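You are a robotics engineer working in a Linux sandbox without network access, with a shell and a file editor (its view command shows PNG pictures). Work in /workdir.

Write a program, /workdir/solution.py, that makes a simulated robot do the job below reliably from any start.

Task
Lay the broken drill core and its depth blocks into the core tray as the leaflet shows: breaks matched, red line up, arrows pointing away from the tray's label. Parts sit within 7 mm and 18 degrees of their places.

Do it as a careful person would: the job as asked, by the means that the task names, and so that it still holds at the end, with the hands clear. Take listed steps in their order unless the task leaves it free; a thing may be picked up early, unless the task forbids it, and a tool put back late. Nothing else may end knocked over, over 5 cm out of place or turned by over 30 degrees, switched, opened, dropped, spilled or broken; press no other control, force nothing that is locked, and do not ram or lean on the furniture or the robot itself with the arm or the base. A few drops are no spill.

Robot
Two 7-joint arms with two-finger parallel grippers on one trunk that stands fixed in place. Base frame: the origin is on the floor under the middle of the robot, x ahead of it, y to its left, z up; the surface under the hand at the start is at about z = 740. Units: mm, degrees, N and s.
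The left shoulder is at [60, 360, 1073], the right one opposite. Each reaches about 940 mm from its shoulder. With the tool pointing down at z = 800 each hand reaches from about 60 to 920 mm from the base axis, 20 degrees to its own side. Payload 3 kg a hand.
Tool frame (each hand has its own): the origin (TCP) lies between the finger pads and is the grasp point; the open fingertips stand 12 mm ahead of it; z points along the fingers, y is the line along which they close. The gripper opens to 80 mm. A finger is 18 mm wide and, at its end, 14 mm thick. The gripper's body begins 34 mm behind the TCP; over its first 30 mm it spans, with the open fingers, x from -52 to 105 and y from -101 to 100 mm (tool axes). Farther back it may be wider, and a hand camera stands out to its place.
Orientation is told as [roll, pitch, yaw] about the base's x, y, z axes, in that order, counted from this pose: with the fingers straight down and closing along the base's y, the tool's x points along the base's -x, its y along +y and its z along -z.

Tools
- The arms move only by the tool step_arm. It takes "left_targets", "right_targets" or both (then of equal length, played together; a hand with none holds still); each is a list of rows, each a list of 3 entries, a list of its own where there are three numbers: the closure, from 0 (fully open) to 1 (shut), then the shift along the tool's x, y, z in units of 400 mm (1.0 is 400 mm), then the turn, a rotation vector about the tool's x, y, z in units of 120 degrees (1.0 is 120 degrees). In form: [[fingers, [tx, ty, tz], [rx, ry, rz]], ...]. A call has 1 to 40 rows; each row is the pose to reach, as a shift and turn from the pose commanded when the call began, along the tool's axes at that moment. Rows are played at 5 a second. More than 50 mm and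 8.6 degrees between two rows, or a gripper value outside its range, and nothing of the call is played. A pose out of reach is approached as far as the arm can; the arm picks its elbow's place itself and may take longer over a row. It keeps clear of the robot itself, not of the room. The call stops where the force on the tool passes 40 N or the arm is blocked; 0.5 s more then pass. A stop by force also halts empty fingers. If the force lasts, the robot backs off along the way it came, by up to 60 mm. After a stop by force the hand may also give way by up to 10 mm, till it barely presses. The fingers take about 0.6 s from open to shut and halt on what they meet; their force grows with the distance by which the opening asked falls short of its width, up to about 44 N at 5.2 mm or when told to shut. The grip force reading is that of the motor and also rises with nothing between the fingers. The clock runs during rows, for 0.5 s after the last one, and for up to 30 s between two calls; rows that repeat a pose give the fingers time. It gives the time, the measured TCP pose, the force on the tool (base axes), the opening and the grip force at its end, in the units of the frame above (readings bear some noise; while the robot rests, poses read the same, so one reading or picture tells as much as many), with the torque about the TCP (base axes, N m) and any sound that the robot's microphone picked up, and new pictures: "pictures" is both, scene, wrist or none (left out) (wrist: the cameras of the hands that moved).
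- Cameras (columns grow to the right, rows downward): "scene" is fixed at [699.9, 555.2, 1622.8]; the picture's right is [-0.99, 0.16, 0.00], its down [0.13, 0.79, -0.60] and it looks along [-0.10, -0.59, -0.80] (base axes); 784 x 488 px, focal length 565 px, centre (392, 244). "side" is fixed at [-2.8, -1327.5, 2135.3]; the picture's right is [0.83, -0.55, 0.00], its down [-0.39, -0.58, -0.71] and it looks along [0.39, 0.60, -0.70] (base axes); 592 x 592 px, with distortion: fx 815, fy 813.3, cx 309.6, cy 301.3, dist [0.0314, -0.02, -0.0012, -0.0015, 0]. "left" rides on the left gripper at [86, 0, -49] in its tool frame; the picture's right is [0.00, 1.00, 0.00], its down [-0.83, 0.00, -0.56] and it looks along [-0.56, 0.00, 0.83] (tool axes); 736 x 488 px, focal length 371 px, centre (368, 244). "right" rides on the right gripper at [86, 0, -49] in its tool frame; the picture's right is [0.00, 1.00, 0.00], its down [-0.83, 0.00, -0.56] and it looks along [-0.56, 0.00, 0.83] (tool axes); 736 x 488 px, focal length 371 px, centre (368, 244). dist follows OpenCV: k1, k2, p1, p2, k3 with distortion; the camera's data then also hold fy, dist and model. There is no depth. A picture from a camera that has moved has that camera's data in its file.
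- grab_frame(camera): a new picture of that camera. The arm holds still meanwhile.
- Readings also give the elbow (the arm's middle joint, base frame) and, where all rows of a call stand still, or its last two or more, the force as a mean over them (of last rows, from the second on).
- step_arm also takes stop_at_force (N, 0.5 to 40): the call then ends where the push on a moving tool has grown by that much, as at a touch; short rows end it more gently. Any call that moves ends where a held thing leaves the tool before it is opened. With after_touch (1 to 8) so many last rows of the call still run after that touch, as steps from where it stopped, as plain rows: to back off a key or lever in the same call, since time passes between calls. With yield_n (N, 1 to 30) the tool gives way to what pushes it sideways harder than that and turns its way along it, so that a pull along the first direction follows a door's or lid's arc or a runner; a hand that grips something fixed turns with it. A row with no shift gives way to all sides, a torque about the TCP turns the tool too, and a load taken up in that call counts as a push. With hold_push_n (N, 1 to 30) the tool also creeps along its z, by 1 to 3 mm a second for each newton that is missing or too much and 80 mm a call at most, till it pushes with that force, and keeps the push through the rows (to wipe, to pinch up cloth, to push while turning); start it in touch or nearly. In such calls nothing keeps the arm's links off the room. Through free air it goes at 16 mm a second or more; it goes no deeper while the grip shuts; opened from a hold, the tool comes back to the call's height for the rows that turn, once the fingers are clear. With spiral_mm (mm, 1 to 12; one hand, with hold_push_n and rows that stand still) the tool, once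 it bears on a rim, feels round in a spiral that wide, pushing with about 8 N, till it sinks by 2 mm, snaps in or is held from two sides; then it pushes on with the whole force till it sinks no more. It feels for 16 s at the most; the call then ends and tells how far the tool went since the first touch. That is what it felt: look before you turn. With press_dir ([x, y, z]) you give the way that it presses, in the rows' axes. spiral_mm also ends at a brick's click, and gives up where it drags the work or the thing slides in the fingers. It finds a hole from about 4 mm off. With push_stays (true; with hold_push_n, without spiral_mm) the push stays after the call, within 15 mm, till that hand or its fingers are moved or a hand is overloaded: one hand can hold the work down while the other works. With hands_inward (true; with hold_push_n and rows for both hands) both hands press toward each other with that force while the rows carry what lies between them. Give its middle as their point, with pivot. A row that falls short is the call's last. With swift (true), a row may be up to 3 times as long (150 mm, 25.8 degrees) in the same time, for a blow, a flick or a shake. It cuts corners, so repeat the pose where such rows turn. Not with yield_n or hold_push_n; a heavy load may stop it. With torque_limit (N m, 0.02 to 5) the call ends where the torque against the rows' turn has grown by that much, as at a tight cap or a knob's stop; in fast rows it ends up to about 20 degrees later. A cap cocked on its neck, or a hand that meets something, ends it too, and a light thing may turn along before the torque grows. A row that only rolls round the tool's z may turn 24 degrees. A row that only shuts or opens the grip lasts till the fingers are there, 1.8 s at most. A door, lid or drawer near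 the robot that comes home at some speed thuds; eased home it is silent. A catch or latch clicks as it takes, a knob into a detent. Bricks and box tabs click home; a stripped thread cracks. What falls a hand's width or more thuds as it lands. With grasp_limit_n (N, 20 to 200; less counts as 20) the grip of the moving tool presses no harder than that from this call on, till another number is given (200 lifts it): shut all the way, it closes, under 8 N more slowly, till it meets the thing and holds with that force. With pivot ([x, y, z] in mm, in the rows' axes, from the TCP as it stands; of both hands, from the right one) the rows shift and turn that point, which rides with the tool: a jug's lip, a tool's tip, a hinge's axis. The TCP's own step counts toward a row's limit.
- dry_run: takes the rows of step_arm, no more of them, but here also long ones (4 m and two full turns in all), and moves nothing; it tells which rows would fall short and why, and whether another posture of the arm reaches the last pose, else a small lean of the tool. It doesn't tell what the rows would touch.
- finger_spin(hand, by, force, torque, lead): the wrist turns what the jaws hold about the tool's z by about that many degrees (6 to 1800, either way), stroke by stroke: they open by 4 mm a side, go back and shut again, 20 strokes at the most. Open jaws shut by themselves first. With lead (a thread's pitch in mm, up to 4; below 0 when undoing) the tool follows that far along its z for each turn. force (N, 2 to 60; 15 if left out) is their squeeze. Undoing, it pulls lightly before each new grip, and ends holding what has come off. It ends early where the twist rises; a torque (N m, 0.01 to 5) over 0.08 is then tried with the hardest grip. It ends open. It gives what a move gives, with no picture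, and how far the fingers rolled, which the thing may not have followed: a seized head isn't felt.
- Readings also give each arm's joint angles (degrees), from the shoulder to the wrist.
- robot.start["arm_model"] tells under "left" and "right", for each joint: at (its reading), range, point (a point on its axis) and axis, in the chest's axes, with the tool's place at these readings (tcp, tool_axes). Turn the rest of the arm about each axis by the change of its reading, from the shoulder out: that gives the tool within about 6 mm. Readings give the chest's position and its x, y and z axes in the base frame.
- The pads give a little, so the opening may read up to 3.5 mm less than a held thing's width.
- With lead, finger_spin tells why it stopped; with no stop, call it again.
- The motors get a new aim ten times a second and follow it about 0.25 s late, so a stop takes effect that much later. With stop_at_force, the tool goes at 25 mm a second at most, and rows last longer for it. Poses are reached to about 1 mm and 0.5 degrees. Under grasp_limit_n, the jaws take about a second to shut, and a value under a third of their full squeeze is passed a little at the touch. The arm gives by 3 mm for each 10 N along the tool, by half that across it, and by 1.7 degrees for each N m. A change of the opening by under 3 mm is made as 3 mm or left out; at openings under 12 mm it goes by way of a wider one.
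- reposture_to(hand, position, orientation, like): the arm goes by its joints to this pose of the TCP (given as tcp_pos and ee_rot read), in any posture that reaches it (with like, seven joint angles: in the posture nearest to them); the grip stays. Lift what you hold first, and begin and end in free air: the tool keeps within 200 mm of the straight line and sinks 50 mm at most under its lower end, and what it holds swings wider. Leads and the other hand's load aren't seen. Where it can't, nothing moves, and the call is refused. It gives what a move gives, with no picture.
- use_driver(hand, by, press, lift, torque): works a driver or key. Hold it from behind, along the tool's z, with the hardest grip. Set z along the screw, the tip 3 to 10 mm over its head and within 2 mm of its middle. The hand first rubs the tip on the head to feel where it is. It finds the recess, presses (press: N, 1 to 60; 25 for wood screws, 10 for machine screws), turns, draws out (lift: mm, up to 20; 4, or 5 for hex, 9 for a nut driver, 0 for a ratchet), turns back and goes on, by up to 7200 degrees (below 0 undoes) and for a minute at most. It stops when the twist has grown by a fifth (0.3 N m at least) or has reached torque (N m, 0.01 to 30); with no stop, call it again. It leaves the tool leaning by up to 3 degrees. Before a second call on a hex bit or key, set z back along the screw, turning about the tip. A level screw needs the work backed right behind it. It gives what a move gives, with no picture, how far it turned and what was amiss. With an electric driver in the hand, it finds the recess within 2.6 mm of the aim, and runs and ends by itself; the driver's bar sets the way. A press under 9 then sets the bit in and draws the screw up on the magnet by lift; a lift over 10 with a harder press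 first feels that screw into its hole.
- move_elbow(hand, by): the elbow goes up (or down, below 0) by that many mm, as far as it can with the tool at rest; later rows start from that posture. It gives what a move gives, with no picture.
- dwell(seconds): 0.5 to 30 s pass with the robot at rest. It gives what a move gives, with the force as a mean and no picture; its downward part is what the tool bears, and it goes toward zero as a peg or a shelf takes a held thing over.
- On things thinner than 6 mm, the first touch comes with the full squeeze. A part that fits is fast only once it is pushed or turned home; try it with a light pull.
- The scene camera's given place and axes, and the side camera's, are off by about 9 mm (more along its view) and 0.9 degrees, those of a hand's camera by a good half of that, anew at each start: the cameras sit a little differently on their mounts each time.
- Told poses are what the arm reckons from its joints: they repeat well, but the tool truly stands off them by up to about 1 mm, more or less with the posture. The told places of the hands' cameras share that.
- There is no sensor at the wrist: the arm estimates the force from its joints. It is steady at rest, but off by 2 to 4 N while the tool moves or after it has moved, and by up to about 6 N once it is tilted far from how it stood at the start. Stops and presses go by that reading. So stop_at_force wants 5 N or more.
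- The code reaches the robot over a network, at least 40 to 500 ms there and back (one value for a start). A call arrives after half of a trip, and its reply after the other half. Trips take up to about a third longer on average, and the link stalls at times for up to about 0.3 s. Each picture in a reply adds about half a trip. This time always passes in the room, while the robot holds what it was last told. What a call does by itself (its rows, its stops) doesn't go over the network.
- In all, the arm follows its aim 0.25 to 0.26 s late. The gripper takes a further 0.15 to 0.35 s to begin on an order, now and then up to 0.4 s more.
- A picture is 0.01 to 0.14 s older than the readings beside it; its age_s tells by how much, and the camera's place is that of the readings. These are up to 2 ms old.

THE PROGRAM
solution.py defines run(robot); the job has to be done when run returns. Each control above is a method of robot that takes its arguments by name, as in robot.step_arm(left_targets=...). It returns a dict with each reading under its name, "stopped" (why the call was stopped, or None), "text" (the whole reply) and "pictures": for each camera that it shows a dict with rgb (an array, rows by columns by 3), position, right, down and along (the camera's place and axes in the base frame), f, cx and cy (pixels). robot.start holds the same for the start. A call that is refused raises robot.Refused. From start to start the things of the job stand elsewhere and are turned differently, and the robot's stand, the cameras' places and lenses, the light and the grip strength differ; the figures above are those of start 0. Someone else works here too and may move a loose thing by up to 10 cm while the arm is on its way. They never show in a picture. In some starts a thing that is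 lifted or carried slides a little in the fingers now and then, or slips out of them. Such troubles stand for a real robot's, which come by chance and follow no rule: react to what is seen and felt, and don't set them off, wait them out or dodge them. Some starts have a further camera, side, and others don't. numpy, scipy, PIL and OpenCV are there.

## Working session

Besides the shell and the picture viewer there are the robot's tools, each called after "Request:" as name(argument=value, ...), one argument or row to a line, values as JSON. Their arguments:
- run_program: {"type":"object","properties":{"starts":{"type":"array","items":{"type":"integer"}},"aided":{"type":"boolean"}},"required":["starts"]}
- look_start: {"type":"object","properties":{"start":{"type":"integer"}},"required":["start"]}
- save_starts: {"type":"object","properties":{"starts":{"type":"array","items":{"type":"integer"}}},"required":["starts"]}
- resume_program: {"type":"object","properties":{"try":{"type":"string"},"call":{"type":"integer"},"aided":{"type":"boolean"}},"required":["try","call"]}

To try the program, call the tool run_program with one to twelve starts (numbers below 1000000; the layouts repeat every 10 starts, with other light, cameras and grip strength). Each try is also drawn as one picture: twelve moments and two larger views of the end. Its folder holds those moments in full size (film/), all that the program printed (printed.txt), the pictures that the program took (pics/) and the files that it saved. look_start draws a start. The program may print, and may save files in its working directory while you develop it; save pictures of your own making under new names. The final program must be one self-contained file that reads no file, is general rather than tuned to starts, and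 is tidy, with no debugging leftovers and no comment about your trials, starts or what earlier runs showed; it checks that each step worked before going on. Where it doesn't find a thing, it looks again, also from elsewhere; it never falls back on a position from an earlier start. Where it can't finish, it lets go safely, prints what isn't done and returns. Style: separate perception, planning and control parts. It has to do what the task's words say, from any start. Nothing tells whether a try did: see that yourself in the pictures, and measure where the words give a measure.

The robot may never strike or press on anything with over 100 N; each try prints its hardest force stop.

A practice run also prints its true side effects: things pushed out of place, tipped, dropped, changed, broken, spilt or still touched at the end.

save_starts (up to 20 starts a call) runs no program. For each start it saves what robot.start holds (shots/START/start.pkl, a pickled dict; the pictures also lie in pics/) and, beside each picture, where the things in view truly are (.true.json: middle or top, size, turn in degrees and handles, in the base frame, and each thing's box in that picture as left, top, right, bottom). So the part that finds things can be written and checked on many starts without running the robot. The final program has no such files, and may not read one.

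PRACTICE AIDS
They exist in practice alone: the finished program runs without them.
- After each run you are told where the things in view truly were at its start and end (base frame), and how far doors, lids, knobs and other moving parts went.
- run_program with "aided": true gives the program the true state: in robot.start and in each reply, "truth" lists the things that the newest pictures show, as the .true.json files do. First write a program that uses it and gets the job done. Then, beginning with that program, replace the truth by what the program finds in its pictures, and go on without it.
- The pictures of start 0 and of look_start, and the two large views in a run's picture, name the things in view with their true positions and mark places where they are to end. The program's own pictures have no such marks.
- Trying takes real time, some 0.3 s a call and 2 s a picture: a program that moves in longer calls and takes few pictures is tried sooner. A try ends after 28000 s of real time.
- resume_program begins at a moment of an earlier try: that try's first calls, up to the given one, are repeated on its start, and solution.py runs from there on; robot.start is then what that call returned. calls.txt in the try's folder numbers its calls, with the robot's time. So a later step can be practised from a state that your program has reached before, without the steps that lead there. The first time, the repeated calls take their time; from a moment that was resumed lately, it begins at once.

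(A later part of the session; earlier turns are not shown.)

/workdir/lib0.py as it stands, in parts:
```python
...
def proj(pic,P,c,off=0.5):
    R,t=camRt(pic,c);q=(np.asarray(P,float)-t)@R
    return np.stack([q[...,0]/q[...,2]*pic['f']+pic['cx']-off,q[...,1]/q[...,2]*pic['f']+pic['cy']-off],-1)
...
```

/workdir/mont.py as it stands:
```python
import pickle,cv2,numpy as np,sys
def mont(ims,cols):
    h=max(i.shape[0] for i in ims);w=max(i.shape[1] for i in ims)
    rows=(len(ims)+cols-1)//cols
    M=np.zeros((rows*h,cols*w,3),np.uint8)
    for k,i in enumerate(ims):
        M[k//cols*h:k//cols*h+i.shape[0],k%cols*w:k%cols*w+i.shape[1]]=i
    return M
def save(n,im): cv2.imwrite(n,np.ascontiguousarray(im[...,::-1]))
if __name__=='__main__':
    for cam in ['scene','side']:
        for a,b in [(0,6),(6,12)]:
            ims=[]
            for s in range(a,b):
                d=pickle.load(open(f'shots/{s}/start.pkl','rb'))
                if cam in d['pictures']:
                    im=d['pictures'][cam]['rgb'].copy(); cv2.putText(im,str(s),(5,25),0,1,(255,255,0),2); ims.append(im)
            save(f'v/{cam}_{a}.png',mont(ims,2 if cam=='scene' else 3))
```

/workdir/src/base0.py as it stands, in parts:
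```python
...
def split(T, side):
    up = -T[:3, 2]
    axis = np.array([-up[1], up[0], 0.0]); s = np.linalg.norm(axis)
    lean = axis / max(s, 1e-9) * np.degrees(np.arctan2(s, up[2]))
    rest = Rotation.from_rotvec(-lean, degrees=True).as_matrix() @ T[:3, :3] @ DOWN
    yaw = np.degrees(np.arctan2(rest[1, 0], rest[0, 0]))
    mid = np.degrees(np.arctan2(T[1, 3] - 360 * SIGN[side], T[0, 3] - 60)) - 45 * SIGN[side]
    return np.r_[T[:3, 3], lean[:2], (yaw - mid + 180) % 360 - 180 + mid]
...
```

Request:
run_program(
  starts=[1,3,5],
  aided=true,
)

```text
start 1: the program ran to its end; ended at 77 s after 31 calls; force stops 0; side effects: none; picture: runs/005_start1/film.png
truly, at the start (base frame, mm): yellow depth block middle [581.0, -92.0, 760.0], turned -27.0 degrees; short laterite piece middle [682.0, -300.0, 766.0], turned -90.0 degrees; long laterite piece middle [905.0, 194.0, 758.0], turned 165.0 degrees; short sandstone piece middle [919.0, 297.0, 758.0], turned 98.0 degrees; long sandstone piece middle [588.0, -395.0, 758.0], turned 87.0 degrees; green depth block middle [600.0, 8.0, 760.0], turned -39.0 degrees; long marl piece middle [692.0, 319.0, 766.0], turned -90.0 degrees; short marl piece middle [818.0, -439.0, 766.0], turned -90.0 degrees; long limestone piece middle [618.0, -528.0, 758.0], turned -16.0 degrees; short limestone piece middle [605.0, 266.0, 758.0], turned -61.0 degrees; red depth block middle [593.0, -254.0, 760.0], turned 81.0 degrees; short basalt piece middle [926.0, -366.0, 758.0], turned 81.0 degrees; long basalt piece middle [760.0, 203.0, 766.0], turned -90.0 degrees; short granite piece middle [689.0, 435.0, 758.0], turned -160.0 degrees; long granite piece middle [818.0, -306.0, 766.0], turned -90.0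 degrees; white depth block middle [601.0, 103.0, 760.0], turned -24.0 degrees
truly, at the end (base frame, mm): yellow depth block middle [581.0, -92.0, 760.0], turned -27.0 degrees; short laterite piece middle [682.0, -300.0, 766.0], turned -90.0 degrees; long laterite piece middle [905.0, 194.0, 758.0], turned 165.0 degrees; short sandstone piece middle [919.0, 297.0, 758.0], turned 98.0 degrees; long sandstone piece middle [588.0, -395.0, 758.0], turned 87.0 degrees; green depth block middle [600.0, 8.0, 760.0], turned -39.0 degrees; long marl piece middle [692.0, 319.0, 766.0], turned -90.0 degrees; short marl piece middle [818.0, -439.0, 766.0], turned -90.0 degrees; long limestone piece middle [618.0, -528.0, 758.0], turned -16.0 degrees; short limestone piece middle [605.0, 266.0, 758.0], turned -61.0 degrees; red depth block middle [593.0, -254.0, 760.0], turned 81.0 degrees; short basalt piece middle [926.0, -366.0, 758.0], turned 81.0 degrees; long basalt piece middle [760.0, 203.0, 766.0], turned -90.0 degrees; short granite piece middle [689.0, 435.0, 758.0], turned -160.0 degrees; long granite piece middle [818.0, -306.0, 766.0], turned -90.0 degrees; white depth block middle [601.0, 103.0, 760.0], turned -24.0 degrees
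tray [764.7160694  -60.16020756] [  214   578   190   326 24668]

start 3: the program ran to its end; ended at 71 s after 31 calls; force stops 0; side effects: none; picture: runs/005_start3/film.png
truly, at the start (base frame, mm): yellow depth block middle [588.0, -174.0, 760.0], turned 167.0 degrees; short laterite piece middle [905.0, -544.0, 758.0], turned -172.0 degrees; long laterite piece middle [749.0, 337.0, 758.0], turned 142.0 degrees; short sandstone piece middle [635.0, -16.0, 758.0], turned -107.0 degrees; long sandstone piece middle [750.0, -519.0, 766.0], turned -90.0 degrees; green depth block middle [607.0, 122.0, 760.0], turned 31.0 degrees; long marl piece middle [682.0, 221.0, 766.0], turned -90.0 degrees; short marl piece middle [818.0, -539.0, 766.0], turned -90.0 degrees; long limestone piece middle [666.0, -654.0, 758.0], turned -28.0 degrees; short limestone piece middle [601.0, 245.0, 758.0], turned 179.0 degrees; red depth block middle [622.0, -286.0, 760.0], turned 164.0 degrees; short basalt piece middle [750.0, -397.0, 766.0], turned -90.0 degrees; long basalt piece middle [750.0, 106.0, 766.0], turned -90.0 degrees; short granite piece middle [915.0, 209.0, 758.0], turned -78.0 degrees; long granite piece middle [607.0, -423.0, 758.0], turned 71.0 degrees; white depth block middle [593.0, -100.0, 760.0], turned 134.0 degrees
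truly, at the end (base frame, mm): yellow depth block middle [588.0, -174.0, 760.0], turned 167.0 degrees; short laterite piece middle [905.0, -544.0, 758.0], turned -172.0 degrees; long laterite piece middle [749.0, 337.0, 758.0], turned 142.0 degrees; short sandstone piece middle [635.0, -16.0, 758.0], turned -107.0 degrees; long sandstone piece middle [750.0, -519.0, 766.0], turned -90.0 degrees; green depth block middle [607.0, 122.0, 760.0], turned 31.0 degrees; long marl piece middle [682.0, 221.0, 766.0], turned -90.0 degrees; short marl piece middle [818.0, -539.0, 766.0], turned -90.0 degrees; long limestone piece middle [666.0, -654.0, 758.0], turned -28.0 degrees; short limestone piece middle [601.0, 245.0, 758.0], turned 179.0 degrees; red depth block middle [622.0, -286.0, 760.0], turned 164.0 degrees; short basalt piece middle [750.0, -397.0, 766.0], turned -90.0 degrees; long basalt piece middle [750.0, 106.0, 766.0], turned -90.0 degrees; short granite piece middle [915.0, 209.0, 758.0], turned -78.0 degrees; long granite piece middle [607.0, -423.0, 758.0], turned 71.0 degrees; white depth block middle [593.0, -100.0, 760.0], turned 134.0 degrees
tray [ 767.91239515 -158.96264965] [  218   486   196   312 27898]

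start 5: the program ran to its end; ended at 85 s after 31 calls; force stops 0; side effects: none; picture: runs/005_start5/film.png
truly, at the start (base frame, mm): yellow depth block middle [566.0, -201.0, 760.0], turned -7.0 degrees; short laterite piece middle [581.0, -748.0, 758.0], turned -174.0 degrees; long laterite piece middle [895.0, 81.0, 758.0], turned 19.0 degrees; short sandstone piece middle [557.0, -74.0, 758.0], turned 178.0 degrees; long sandstone piece middle [700.0, -619.0, 766.0], turned -90.0 degrees; green depth block middle [570.0, -151.0, 760.0], turned 103.0 degrees; long marl piece middle [632.0, 121.0, 766.0], turned -90.0 degrees; short marl piece middle [892.0, -640.0, 758.0], turned 95.0 degrees; long limestone piece middle [632.0, -626.0, 766.0], turned 90.0 degrees; short limestone piece middle [900.0, 192.0, 758.0], turned 58.0 degrees; red depth block middle [562.0, -656.0, 760.0], turned -104.0 degrees; short basalt piece middle [700.0, -497.0, 766.0], turned -90.0 degrees; long basalt piece middle [570.0, 162.0, 758.0], turned 65.0 degrees; short granite piece middle [652.0, 250.0, 758.0], turned 33.0 degrees; long granite piece middle [555.0, -531.0, 758.0], turned 121.0 degrees; white depth block middle [559.0, 79.0, 760.0], turned -66.0 degrees
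truly, at the end (base frame, mm): yellow depth block middle [566.0, -201.0, 760.0], turned -7.0 degrees; short laterite piece middle [581.0, -748.0, 758.0], turned -174.0 degrees; long laterite piece middle [895.0, 81.0, 758.0], turned 19.0 degrees; short sandstone piece middle [557.0, -74.0, 758.0], turned 178.0 degrees; long sandstone piece middle [700.0, -619.0, 766.0], turned -90.0 degrees; green depth block middle [570.0, -151.0, 760.0], turned 103.0 degrees; long marl piece middle [632.0, 121.0, 766.0], turned -90.0 degrees; short marl piece middle [892.0, -640.0, 758.0], turned 95.0 degrees; long limestone piece middle [632.0, -626.0, 766.0], turned 90.0 degrees; short limestone piece middle [900.0, 192.0, 758.0], turned 58.0 degrees; red depth block middle [562.0, -656.0, 760.0], turned -104.0 degrees; short basalt piece middle [700.0, -497.0, 766.0], turned -90.0 degrees; long basalt piece middle [570.0, 162.0, 758.0], turned 65.0 degrees; short granite piece middle [652.0, 250.0, 758.0], turned 33.0 degrees; long granite piece middle [555.0, -531.0, 758.0], turned 121.0 degrees; white depth block middle [559.0, 79.0, 760.0], turned -66.0 degrees
tray [ 714.01432821 -255.98421468] [  166   376   198   338 32942]
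```

```bash
cd /workdir; ls runs; python3 - <<'E'
from lib0 import *
import glob
o=pickle.load(open(glob.glob('runs/*_start5/out.pkl')[0],'rb'))['out']
save('v/a.png',cv2.resize(mont([x['pictures'][x['side']]['rgb'] for x in o if x['tag']!='x'][::1][0:10:2]+[x['pictures'][x['side']]['rgb'] for x in o[10:]],4),None,fx=.6,fy=.6,interpolation=cv2.INTER_AREA))
E
```

```text
002_start0
003_start9
004_start2
004_start4
005_start1
005_start3
005_start5
```

View /workdir/v/a.png

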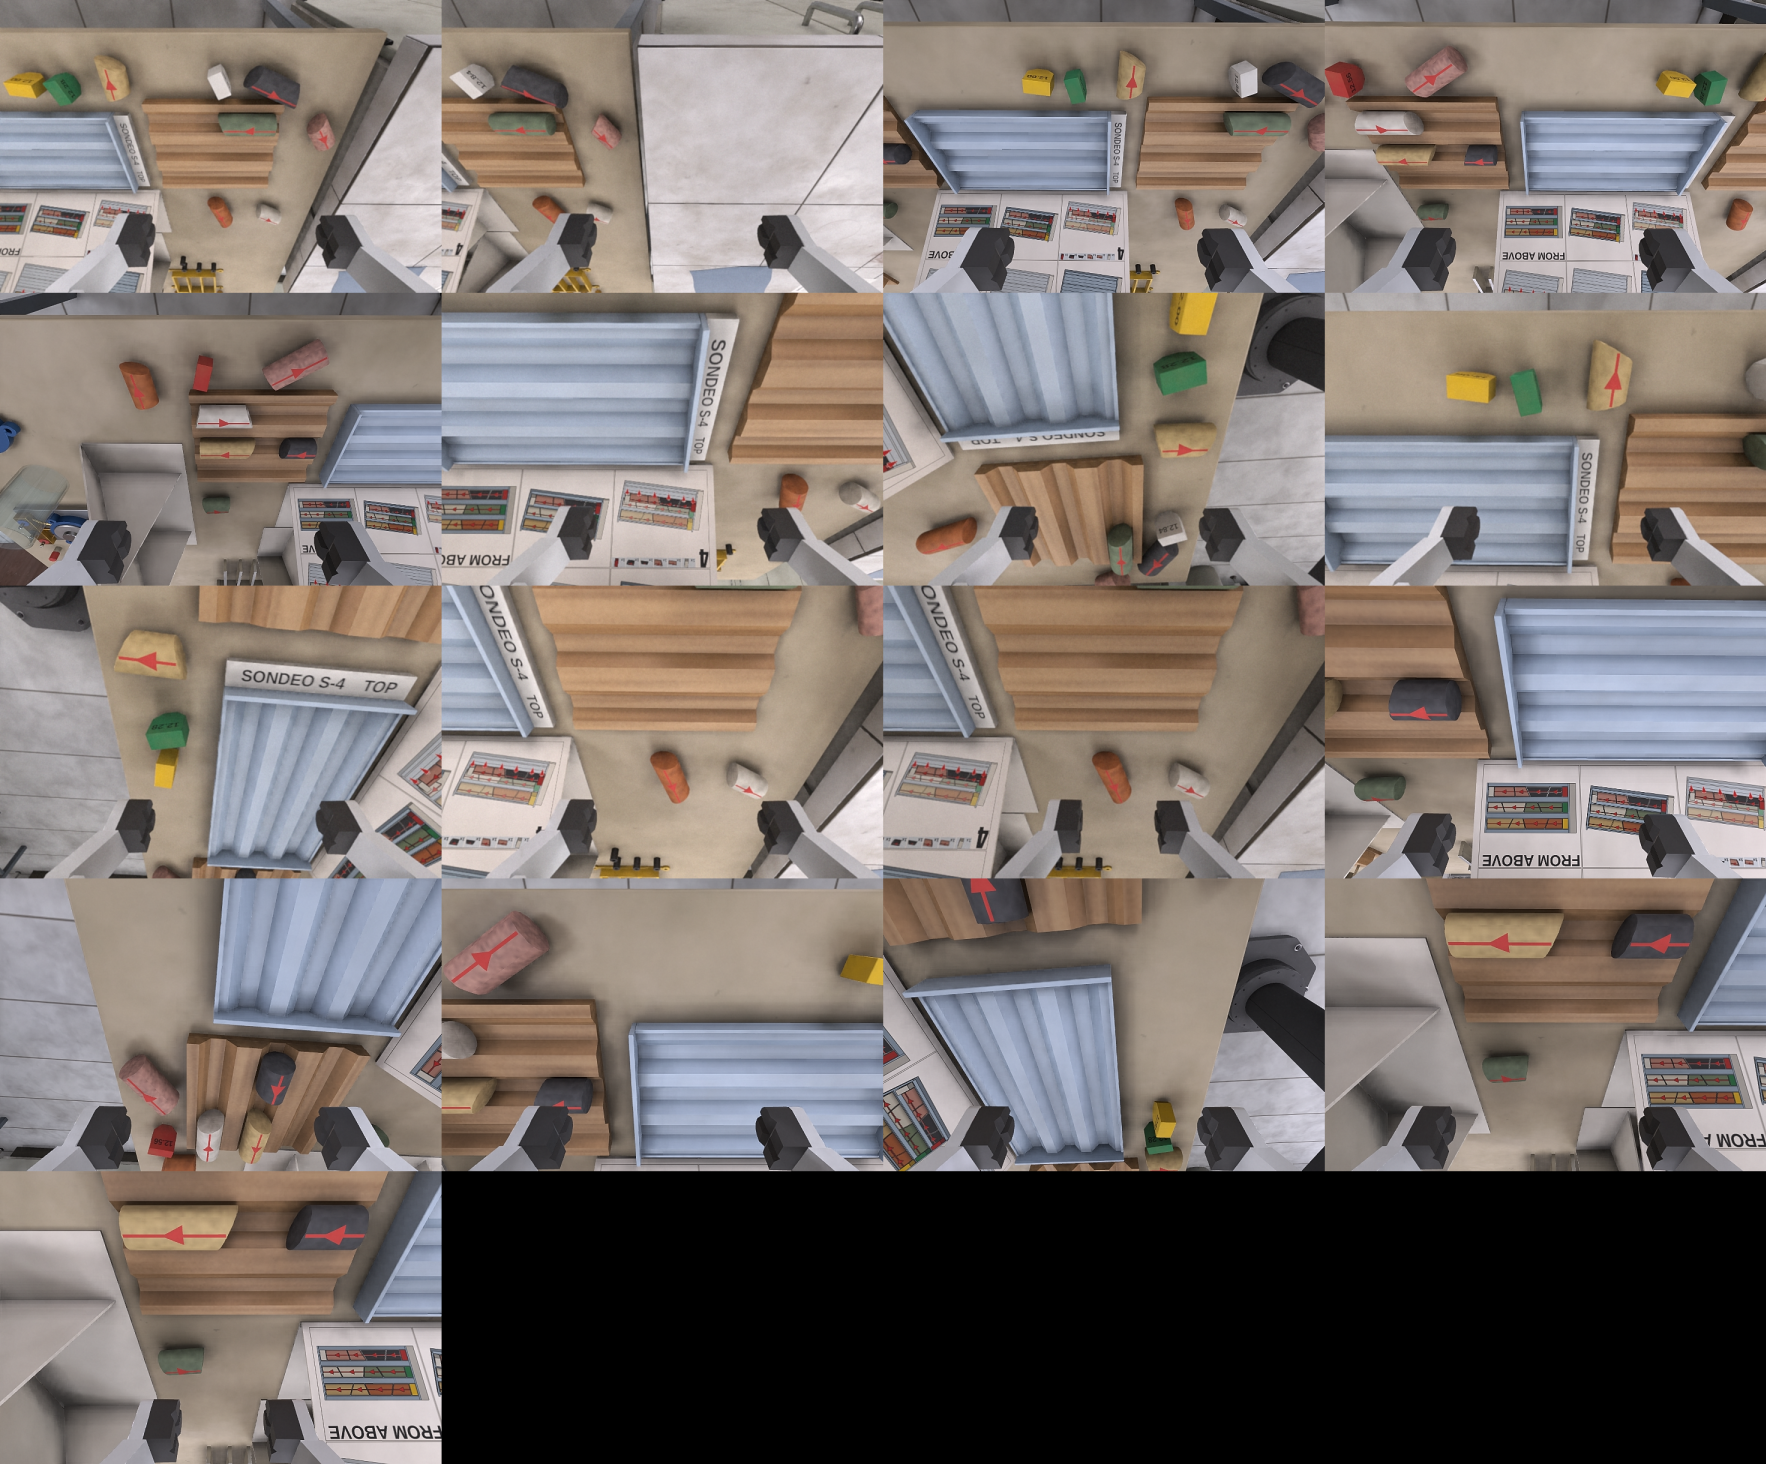

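Request:
run_program(
  starts=[20,22,24,26,27,28,29],
  aided=true,
)

```text
start 20: the program crashed; ended at 23 s after 13 calls; force stops 0; side effects: none; picture: runs/006_start20/film.png
truly, at the start (base frame, mm): yellow depth block middle [546.0, -277.0, 760.0], turned -91.0 degrees; short laterite piece middle [527.0, -506.0, 758.0], turned -99.0 degrees; long laterite piece middle [551.0, 123.0, 758.0], turned -102.0 degrees; short sandstone piece middle [874.0, 223.0, 758.0], turned 43.0 degrees; long sandstone piece middle [707.0, -614.0, 766.0], turned -91.0 degrees; green depth block middle [561.0, -435.0, 760.0], turned -51.0 degrees; long marl piece middle [632.0, 121.0, 766.0], turned -90.0 degrees; short marl piece middle [906.0, -617.0, 758.0], turned -39.0 degrees; long limestone piece middle [639.0, -619.0, 766.0], turned 89.0 degrees; short limestone piece middle [648.0, 250.0, 758.0], turned 63.0 degrees; red depth block middle [553.0, -97.0, 760.0], turned 167.0 degrees; short basalt piece middle [708.0, -491.0, 766.0], turned -91.0 degrees; long basalt piece middle [700.0, 6.0, 766.0], turned -90.0 degrees; short granite piece middle [897.0, 88.0, 758.0], turned 178.0 degrees; long granite piece middle [567.0, -618.0, 758.0], turned -57.0 degrees; white depth block middle [564.0, -161.0, 760.0], turned 83.0 degrees
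truly, at the end (base frame, mm): yellow depth block middle [546.0, -277.0, 760.0], turned -91.0 degrees; short laterite piece middle [527.0, -506.0, 758.0], turned -99.0 degrees; long laterite piece middle [551.0, 123.0, 758.0], turned -102.0 degrees; short sandstone piece middle [874.0, 223.0, 758.0], turned 43.0 degrees; long sandstone piece middle [707.0, -614.0, 766.0], turned -91.0 degrees; green depth block middle [561.0, -435.0, 760.0], turned -51.0 degrees; long marl piece middle [632.0, 121.0, 766.0], turned -90.0 degrees; short marl piece middle [906.0, -617.0, 758.0], turned -39.0 degrees; long limestone piece middle [639.0, -619.0, 766.0], turned 89.0 degrees; short limestone piece middle [648.0, 250.0, 758.0], turned 63.0 degrees; red depth block middle [553.0, -97.0, 760.0], turned 167.0 degrees; short basalt piece middle [708.0, -491.0, 766.0], turned -91.0 degrees; long basalt piece middle [700.0, 6.0, 766.0], turned -90.0 degrees; short granite piece middle [897.0, 88.0, 758.0], turned 178.0 degrees; long granite piece middle [567.0, -618.0, 758.0], turned -57.0 degrees; white depth block middle [564.0, -161.0, 760.0], turned 83.0 degrees
Traceback (most recent call last):
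  File "solution.py", line 73, in run
    n,lab,st,cen=cv2.connectedComponentsWithStats(m);k=1+st[1:,4].argmax();c=cen[k]*2+[450,-800];print('tray',c,st[k]*2)
                                                         ~~~~~~~~~~~~~~~^^
ValueError: attempt to get argmax of an empty sequence

start 22: the program ran to its end; ended at 76 s after 31 calls; force stops 0; side effects: none; picture: runs/006_start22/film.png
truly, at the start (base frame, mm): yellow depth block middle [583.0, -143.0, 760.0], turned -170.0 degrees; short laterite piece middle [654.0, -594.0, 758.0], turned -168.0 degrees; long laterite piece middle [554.0, 113.0, 758.0], turned -68.0 degrees; short sandstone piece middle [850.0, 179.0, 758.0], turned -175.0 degrees; long sandstone piece middle [700.0, -469.0, 766.0], turned -90.0 degrees; green depth block middle [535.0, -2.0, 760.0], turned 164.0 degrees; long marl piece middle [550.0, 235.0, 758.0], turned -13.0 degrees; short marl piece middle [550.0, -336.0, 758.0], turned -122.0 degrees; long limestone piece middle [551.0, -436.0, 758.0], turned -173.0 degrees; short limestone piece middle [848.0, 369.0, 758.0], turned -54.0 degrees; red depth block middle [541.0, -202.0, 760.0], turned 148.0 degrees; short basalt piece middle [700.0, -347.0, 766.0], turned -90.0 degrees; long basalt piece middle [700.0, 156.0, 766.0], turned -90.0 degrees; short granite piece middle [768.0, 290.0, 766.0], turned 90.0 degrees; long granite piece middle [548.0, -532.0, 758.0], turned -175.0 degrees; white depth block middle [586.0, -83.0, 760.0], turned -100.0 degrees
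truly, at the end (base frame, mm): yellow depth block middle [583.0, -143.0, 760.0], turned -170.0 degrees; short laterite piece middle [654.0, -594.0, 758.0], turned -168.0 degrees; long laterite piece middle [554.0, 113.0, 758.0], turned -68.0 degrees; short sandstone piece middle [850.0, 179.0, 758.0], turned -175.0 degrees; long sandstone piece middle [700.0, -469.0, 766.0], turned -90.0 degrees; green depth block middle [535.0, -2.0, 760.0], turned 164.0 degrees; long marl piece middle [550.0, 235.0, 758.0], turned -13.0 degrees; short marl piece middle [550.0, -336.0, 758.0], turned -122.0 degrees; long limestone piece middle [551.0, -436.0, 758.0], turned -173.0 degrees; short limestone piece middle [848.0, 369.0, 758.0], turned -54.0 degrees; red depth block middle [541.0, -202.0, 760.0], turned 148.0 degrees; short basalt piece middle [700.0, -347.0, 766.0], turned -90.0 degrees; long basalt piece middle [700.0, 156.0, 766.0], turned -90.0 degrees; short granite piece middle [768.0, 290.0, 766.0], turned 90.0 degrees; long granite piece middle [548.0, -532.0, 758.0], turned -175.0 degrees; white depth block middle [586.0, -83.0, 760.0], turned -100.0 degrees
tray [ 713.23493169 -113.81904634] [  166   524   194   324 29864]

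start 24: the program ran to its end; ended at 24 s after 13 calls; force stops 0; side effects: none; picture: runs/006_start24/film.png
truly, at the start (base frame, mm): yellow depth block middle [581.0, -176.0, 760.0], turned -174.0 degrees; short laterite piece middle [550.0, -373.0, 758.0], turned -57.0 degrees; long laterite piece middle [861.0, 276.0, 758.0], turned -123.0 degrees; short sandstone piece middle [648.0, 172.0, 766.0], turned 90.0 degrees; long sandstone piece middle [637.0, -600.0, 758.0], turned -27.0 degrees; green depth block middle [581.0, -10.0, 760.0], turned -46.0 degrees; long marl piece middle [648.0, 298.0, 766.0], turned -90.0 degrees; short marl piece middle [858.0, -456.0, 758.0], turned 82.0 degrees; long limestone piece middle [865.0, -376.0, 758.0], turned 2.0 degrees; short limestone piece middle [561.0, 143.0, 758.0], turned 155.0 degrees; red depth block middle [546.0, -73.0, 760.0], turned -156.0 degrees; short basalt piece middle [558.0, -460.0, 758.0], turned -90.0 degrees; long basalt piece middle [716.0, 183.0, 766.0], turned -90.0 degrees; short granite piece middle [784.0, 317.0, 766.0], turned 90.0 degrees; long granite piece middle [768.0, -355.0, 766.0], turned -90.0 degrees; white depth block middle [542.0, -230.0, 760.0], turned -86.0 degrees
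truly, at the end (base frame, mm): yellow depth block middle [581.0, -176.0, 760.0], turned -174.0 degrees; short laterite piece middle [550.0, -373.0, 758.0], turned -57.0 degrees; long laterite piece middle [861.0, 276.0, 758.0], turned -123.0 degrees; short sandstone piece middle [648.0, 172.0, 766.0], turned 90.0 degrees; long sandstone piece middle [637.0, -600.0, 758.0], turned -27.0 degrees; green depth block middle [581.0, -10.0, 760.0], turned -46.0 degrees; long marl piece middle [648.0, 298.0, 766.0], turned -90.0 degrees; short marl piece middle [858.0, -456.0, 758.0], turned 82.0 degrees; long limestone piece middle [865.0, -376.0, 758.0], turned 2.0 degrees; short limestone piece middle [561.0, 143.0, 758.0], turned 155.0 degrees; red depth block middle [546.0, -73.0, 760.0], turned -156.0 degrees; short basalt piece middle [558.0, -460.0, 758.0], turned -90.0 degrees; long basalt piece middle [716.0, 183.0, 766.0], turned -90.0 degrees; short granite piece middle [784.0, 317.0, 766.0], turned 90.0 degrees; long granite piece middle [768.0, -355.0, 766.0], turned -90.0 degrees; white depth block middle [542.0, -230.0, 760.0], turned -86.0 degrees
tray [ 757.33219906 -150.02722246] [ 252  548  116  228 9404]

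start 26: the program ran to its end; ended at 72 s after 31 calls; force stops 0; side effects: none; picture: runs/006_start26/film.png
truly, at the start (base frame, mm): yellow depth block middle [586.0, -280.0, 760.0], turned -35.0 degrees; short laterite piece middle [893.0, -457.0, 758.0], turned 47.0 degrees; long laterite piece middle [643.0, 342.0, 758.0], turned -17.0 degrees; short sandstone piece middle [568.0, -102.0, 758.0], turned -13.0 degrees; long sandstone piece middle [700.0, -520.0, 766.0], turned -90.0 degrees; green depth block middle [589.0, -8.0, 760.0], turned -93.0 degrees; long marl piece middle [544.0, 90.0, 758.0], turned 98.0 degrees; short marl piece middle [768.0, -539.0, 766.0], turned -90.0 degrees; long limestone piece middle [548.0, -422.0, 758.0], turned 168.0 degrees; short limestone piece middle [543.0, 221.0, 758.0], turned 178.0 degrees; red depth block middle [528.0, -262.0, 760.0], turned 28.0 degrees; short basalt piece middle [700.0, -397.0, 766.0], turned -90.0 degrees; long basalt piece middle [700.0, 106.0, 766.0], turned -90.0 degrees; short granite piece middle [802.0, 342.0, 758.0], turned -107.0 degrees; long granite piece middle [612.0, -605.0, 758.0], turned 164.0 degrees; white depth block middle [541.0, -174.0, 760.0], turned 146.0 degrees
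truly, at the end (base frame, mm): yellow depth block middle [586.0, -280.0, 760.0], turned -35.0 degrees; short laterite piece middle [893.0, -457.0, 758.0], turned 47.0 degrees; long laterite piece middle [643.0, 342.0, 758.0], turned -17.0 degrees; short sandstone piece middle [568.0, -102.0, 758.0], turned -13.0 degrees; long sandstone piece middle [700.0, -520.0, 766.0], turned -90.0 degrees; green depth block middle [589.0, -8.0, 760.0], turned -93.0 degrees; long marl piece middle [544.0, 90.0, 758.0], turned 98.0 degrees; short marl piece middle [768.0, -539.0, 766.0], turned -90.0 degrees; long limestone piece middle [548.0, -422.0, 758.0], turned 168.0 degrees; short limestone piece middle [543.0, 221.0, 758.0], turned 178.0 degrees; red depth block middle [528.0, -262.0, 760.0], turned 28.0 degrees; short basalt piece middle [700.0, -397.0, 766.0], turned -90.0 degrees; long basalt piece middle [700.0, 106.0, 766.0], turned -90.0 degrees; short granite piece middle [802.0, 342.0, 758.0], turned -107.0 degrees; long granite piece middle [612.0, -605.0, 758.0], turned 164.0 degrees; white depth block middle [541.0, -174.0, 760.0], turned 146.0 degrees
tray [ 710.26206984 -152.75325997] [  142   480   216   334 31442]

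start 27: the program ran to its end; ended at 71 s after 31 calls; force stops 0; side effects: none; picture: runs/006_start27/film.png
truly, at the start (base frame, mm): yellow depth block middle [552.0, -144.0, 760.0], turned 154.0 degrees; short laterite piece middle [549.0, -389.0, 758.0], turned -38.0 degrees; long laterite piece middle [548.0, 293.0, 758.0], turned -125.0 degrees; short sandstone piece middle [537.0, 156.0, 758.0], turned -127.0 degrees; long sandstone piece middle [548.0, -486.0, 758.0], turned -52.0 degrees; green depth block middle [541.0, -53.0, 760.0], turned -92.0 degrees; long marl piece middle [632.0, 221.0, 766.0], turned -90.0 degrees; short marl piece middle [877.0, -532.0, 758.0], turned -83.0 degrees; long limestone piece middle [632.0, -526.0, 766.0], turned 90.0 degrees; short limestone piece middle [858.0, 323.0, 758.0], turned 88.0 degrees; red depth block middle [564.0, 39.0, 760.0], turned 5.0 degrees; short basalt piece middle [700.0, -397.0, 766.0], turned -90.0 degrees; long basalt piece middle [700.0, 106.0, 766.0], turned -90.0 degrees; short granite piece middle [768.0, 240.0, 766.0], turned 90.0 degrees; long granite piece middle [768.0, -405.0, 766.0], turned -90.0 degrees; white depth block middle [548.0, -266.0, 760.0], turned 92.0 degrees
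truly, at the end (base frame, mm): yellow depth block middle [552.0, -144.0, 760.0], turned 154.0 degrees; short laterite piece middle [549.0, -389.0, 758.0], turned -38.0 degrees; long laterite piece middle [548.0, 293.0, 758.0], turned -125.0 degrees; short sandstone piece middle [537.0, 156.0, 758.0], turned -127.0 degrees; long sandstone piece middle [548.0, -486.0, 758.0], turned -52.0 degrees; green depth block middle [541.0, -53.0, 760.0], turned -92.0 degrees; long marl piece middle [632.0, 221.0, 766.0], turned -90.0 degrees; short marl piece middle [877.0, -532.0, 758.0], turned -83.0 degrees; long limestone piece middle [632.0, -526.0, 766.0], turned 90.0 degrees; short limestone piece middle [858.0, 323.0, 758.0], turned 88.0 degrees; red depth block middle [564.0, 39.0, 760.0], turned 5.0 degrees; short basalt piece middle [700.0, -397.0, 766.0], turned -90.0 degrees; long basalt piece middle [700.0, 106.0, 766.0], turned -90.0 degrees; short granite piece middle [768.0, 240.0, 766.0], turned 90.0 degrees; long granite piece middle [768.0, -405.0, 766.0], turned -90.0 degrees; white depth block middle [548.0, -266.0, 760.0], turned 92.0 degrees
tray [ 709.33226969 -159.81740826] [  160   470   200   342 33846]

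start 28: the program ran to its end; ended at 28 s after 13 calls; force stops 0; side effects: none; picture: runs/006_start28/film.png
truly, at the start (base frame, mm): yellow depth block middle [592.0, -20.0, 760.0], turned -16.0 degrees; short laterite piece middle [559.0, -237.0, 758.0], turned 165.0 degrees; long laterite piece middle [782.0, 230.0, 766.0], turned -87.0 degrees; short sandstone piece middle [562.0, 103.0, 758.0], turned 60.0 degrees; long sandstone piece middle [700.0, -420.0, 766.0], turned -90.0 degrees; green depth block middle [577.0, -87.0, 760.0], turned -150.0 degrees; long marl piece middle [872.0, 279.0, 758.0], turned -92.0 degrees; short marl piece middle [846.0, -437.0, 758.0], turned 88.0 degrees; long limestone piece middle [632.0, -426.0, 766.0], turned 90.0 degrees; short limestone piece middle [541.0, 237.0, 758.0], turned 17.0 degrees; red depth block middle [551.0, -142.0, 760.0], turned -77.0 degrees; short basalt piece middle [551.0, -416.0, 758.0], turned 65.0 degrees; long basalt piece middle [715.0, 221.0, 766.0], turned -87.0 degrees; short granite piece middle [775.0, 359.0, 766.0], turned 93.0 degrees; long granite piece middle [769.0, -281.0, 766.0], turned 90.0 degrees; white depth block middle [542.0, -314.0, 760.0], turned 55.0 degrees
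truly, at the end (base frame, mm): yellow depth block middle [592.0, -20.0, 760.0], turned -16.0 degrees; short laterite piece middle [559.0, -237.0, 758.0], turned 165.0 degrees; long laterite piece middle [782.0, 230.0, 766.0], turned -87.0 degrees; short sandstone piece middle [562.0, 103.0, 758.0], turned 60.0 degrees; long sandstone piece middle [700.0, -420.0, 766.0], turned -90.0 degrees; green depth block middle [577.0, -87.0, 760.0], turned -150.0 degrees; long marl piece middle [872.0, 279.0, 758.0], turned -92.0 degrees; short marl piece middle [846.0, -437.0, 758.0], turned 88.0 degrees; long limestone piece middle [632.0, -426.0, 766.0], turned 90.0 degrees; short limestone piece middle [541.0, 237.0, 758.0], turned 17.0 degrees; red depth block middle [551.0, -142.0, 760.0], turned -77.0 degrees; short basalt piece middle [551.0, -416.0, 758.0], turned 65.0 degrees; long basalt piece middle [715.0, 221.0, 766.0], turned -87.0 degrees; short granite piece middle [775.0, 359.0, 766.0], turned 93.0 degrees; long granite piece middle [769.0, -281.0, 766.0], turned 90.0 degrees; white depth block middle [542.0, -314.0, 760.0], turned 55.0 degrees
tray [ 669.85454545 -793.54545455] [206   0  30  16 220]

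start 29: the program ran to its end; ended at 71 s after 31 calls; force stops 0; side effects: none; picture: runs/006_start29/film.png
truly, at the start (base frame, mm): yellow depth block middle [543.0, -304.0, 760.0], turned -26.0 degrees; short laterite piece middle [632.0, -300.0, 766.0], turned -90.0 degrees; long laterite piece middle [557.0, 163.0, 758.0], turned -108.0 degrees; short sandstone piece middle [632.0, 195.0, 766.0], turned 90.0 degrees; long sandstone piece middle [700.0, -419.0, 766.0], turned -90.0 degrees; green depth block middle [553.0, 55.0, 760.0], turned -25.0 degrees; long marl piece middle [687.0, 446.0, 758.0], turned 108.0 degrees; short marl piece middle [951.0, -344.0, 758.0], turned -109.0 degrees; long limestone piece middle [547.0, -460.0, 758.0], turned -123.0 degrees; short limestone piece middle [545.0, 309.0, 758.0], turned -86.0 degrees; red depth block middle [569.0, -207.0, 760.0], turned 47.0 degrees; short basalt piece middle [547.0, -118.0, 758.0], turned -107.0 degrees; long basalt piece middle [921.0, 272.0, 758.0], turned -88.0 degrees; short granite piece middle [850.0, 193.0, 758.0], turned 178.0 degrees; long granite piece middle [768.0, -305.0, 766.0], turned -90.0 degrees; white depth block middle [561.0, -16.0, 760.0], turned -38.0 degrees
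truly, at the end (base frame, mm): yellow depth block middle [543.0, -304.0, 760.0], turned -26.0 degrees; short laterite piece middle [632.0, -300.0, 766.0], turned -90.0 degrees; long laterite piece middle [557.0, 163.0, 758.0], turned -108.0 degrees; short sandstone piece middle [632.0, 195.0, 766.0], turned 90.0 degrees; long sandstone piece middle [700.0, -419.0, 766.0], turned -90.0 degrees; green depth block middle [553.0, 55.0, 760.0], turned -25.0 degrees; long marl piece middle [687.0, 446.0, 758.0], turned 108.0 degrees; short marl piece middle [951.0, -344.0, 758.0], turned -109.0 degrees; long limestone piece middle [547.0, -460.0, 758.0], turned -123.0 degrees; short limestone piece middle [545.0, 309.0, 758.0], turned -86.0 degrees; red depth block middle [569.0, -207.0, 760.0], turned 47.0 degrees; short basalt piece middle [547.0, -118.0, 758.0], turned -107.0 degrees; long basalt piece middle [921.0, 272.0, 758.0], turned -88.0 degrees; short granite piece middle [850.0, 193.0, 758.0], turned 178.0 degrees; long granite piece middle [768.0, -305.0, 766.0], turned -90.0 degrees; white depth block middle [561.0, -16.0, 760.0], turned -38.0 degrees
tray [714.80770651 -58.46817678] [  168   574   196   336 32492]
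```

```bash
cd /workdir && cat > colstat.py <<'E'
from lib0 import *
import glob,json,re
def feat(rgb):
    l=np.log(cv2.GaussianBlur(rgb.astype(np.float32),(0,0),1.0)+4)
    return np.stack([l[...,0]-l[...,1],l[...,2]-l[...,1],l.mean(2)],-1)
TR={0:(715,-259),1:(765,-59),2:(715,-109),3:(765,-159),4:(715,-109),5:(715,-259),6:(715,-159),7:(715,-159),8:(715,-59),9:(715,-59)}
sets=[]
for s in range(20):
    d=pickle.load(open(f'shots/{s}/start.pkl','rb'))
    for c in('left','right'): sets.append((s,c,[d['pictures'][c]],json.load(open(f'shots/{s}/pics/000_{c}.true.json'))['things']))
for f in glob.glob('runs/00[56]_*/out.pkl'):
    d=pickle.load(open(f,'rb'));s=int(re.search(r'start(\d+)',f)[1])
    for c in('left','right'): sets.append((s,c,[o['pictures'][c] for o in d['out'] if o['side']==c and o['tag']=='survey'],d['truth']))
S={};refs=[]
for s,c,pics,T in sets:
    F=[feat(p['rgb']) for p in pics];tx,ty=TR[s%10]
    def samp(P):
        out=[]
        for p,f in zip(pics,F):
            uv=proj(p,P,np.zeros(6)).round().astype(int);ok=(uv[:,0]>=0)&(uv[:,0]<736)&(uv[:,1]>=0)&(uv[:,1]<345);out.append(f[uv[ok,1],uv[ok,0]])
        return np.concatenate(out)
    U=lambda lo,hi:np.random.uniform(lo,hi,(2000,3))+[tx,ty,0]
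    t=samp(U([-200,-500,740],[-130,500,740]))
    if len(t)<50: continue
    ref=np.median(t,0);refs.append(ref)
    def add(n,v):
        if len(v)>30:S.setdefault(n,[]).append(np.median(v,0)-ref)
    add('tray',samp(U([-70,-130,752],[70,130,752])));add('wood',samp(np.r_[U([-100,230,752],[70,400,752]),U([-100,-400,752],[70,-210,752])]));add('leaf',samp(U([120,-200,755],[121,200,765])))
    add('fartable',samp(np.r_[U([130,300,740],[200,500,740]),U([130,-400,740],[200,-280,740])]))
    for t in T:
        add(t['name'].split()[0 if 'block' in t['name'] else 1],samp(np.array(t['centre'])+np.random.uniform(-8,8,(200,3))))
refs=np.array(refs);print('ref',refs.mean(0),refs.std(0),refs.min(0),refs.max(0))
np.set_printoptions(precision=3)
for n,v in S.items():
    v=np.array(v);m=np.median(v,0);print(f'{n:10s}',len(v),m,1.48*np.median(abs(v-m),0))
E
python3 colstat.py
```

```text
ref [ 0.1  -0.19  4.71] [0.03 0.04 0.14] [ 0.03 -0.27  4.38] [ 0.2  -0.1   4.95]
tray       58 [-0.169  0.249  0.221] [0.006 0.006 0.069]
wood       58 [ 0.123 -0.088 -0.201] [0.006 0.01  0.093]
laterite   49 [ 0.401 -0.235 -0.281] [0.014 0.031 0.106]
marl       53 [-0.173 -0.03  -0.238] [0.012 0.014 0.173]
limestone  49 [-0.044  0.095  0.237] [0.015 0.009 0.138]
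red        35 [ 0.849  0.05  -0.422] [0.072 0.03  0.115]
basalt     71 [-0.065  0.182 -0.548] [0.012 0.008 0.125]
yellow     38 [ 0.117 -1.044 -0.051] [0.011 0.043 0.078]
sandstone  67 [ 0.071 -0.172  0.036] [0.009 0.01  0.092]
green      50 [-0.641 -0.227 -0.436] [0.034 0.012 0.168]
white      39 [-0.071  0.133  0.47 ] [0.008 0.008 0.119]
leaf       35 [-0.051  0.13   0.356] [0.005 0.008 0.185]
fartable   42 [-0.001  0.007 -0.073] [0.007 0.009 0.195]
granite    59 [ 0.197  0.071 -0.022] [0.013 0.008 0.113]
```

```bash
cd /workdir && python3 - <<'E'
from lib0 import *
o=pickle.load(open('runs/004_start2/out.pkl','rb'))
pics=[x['pictures'].get('right') for x in o]
c=np.array([5.59,-1.69,-2.03,0,-.09,.63])
ims=[]
for i,y in ((11,-300),(14,100)):
    xx,zz=np.meshgrid(np.arange(590,810,1/7),np.arange(775,735,-1/7))
    uv=proj(pics[i],np.stack([xx,xx*0+y,zz],-1),c).astype(np.float32)
for i,y in ((22,-535),(24,-535),(20,-535),(21,-535)):
    xx,zz=np.meshgrid(np.arange(590,810,1/7),np.arange(770,735,-1/7))
    uv=proj(pics[i],np.stack([xx,xx*0+y,zz],-1),c).astype(np.float32)
    print(i,o[i]['right_ee_rot'])
d=pickle.load(open('runs/005_start5/out.pkl','rb'))['out']
a=[x['pictures']['right']['rgb'] for x in d[-2:]]
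f=lambda im,x0:np.clip(cv2.resize((im[360:488,x0:x0+190]/255.)**.6*330,None,fx=4,fy=4,interpolation=cv2.INTER_CUBIC),0,255).astype(np.uint8)
save('v/a.png',mont([f(a[1],150),f(a[1],420),pics[19]['rgb'],pics[10]['rgb']],2))
E
```

```text
22 [0.0, -0.1, -89.9]
24 [-0.1, 0.0, 90.0]
20 [0.1, 0.0, 12.0]
21 [-0.1, 0.0, -78.0]
```

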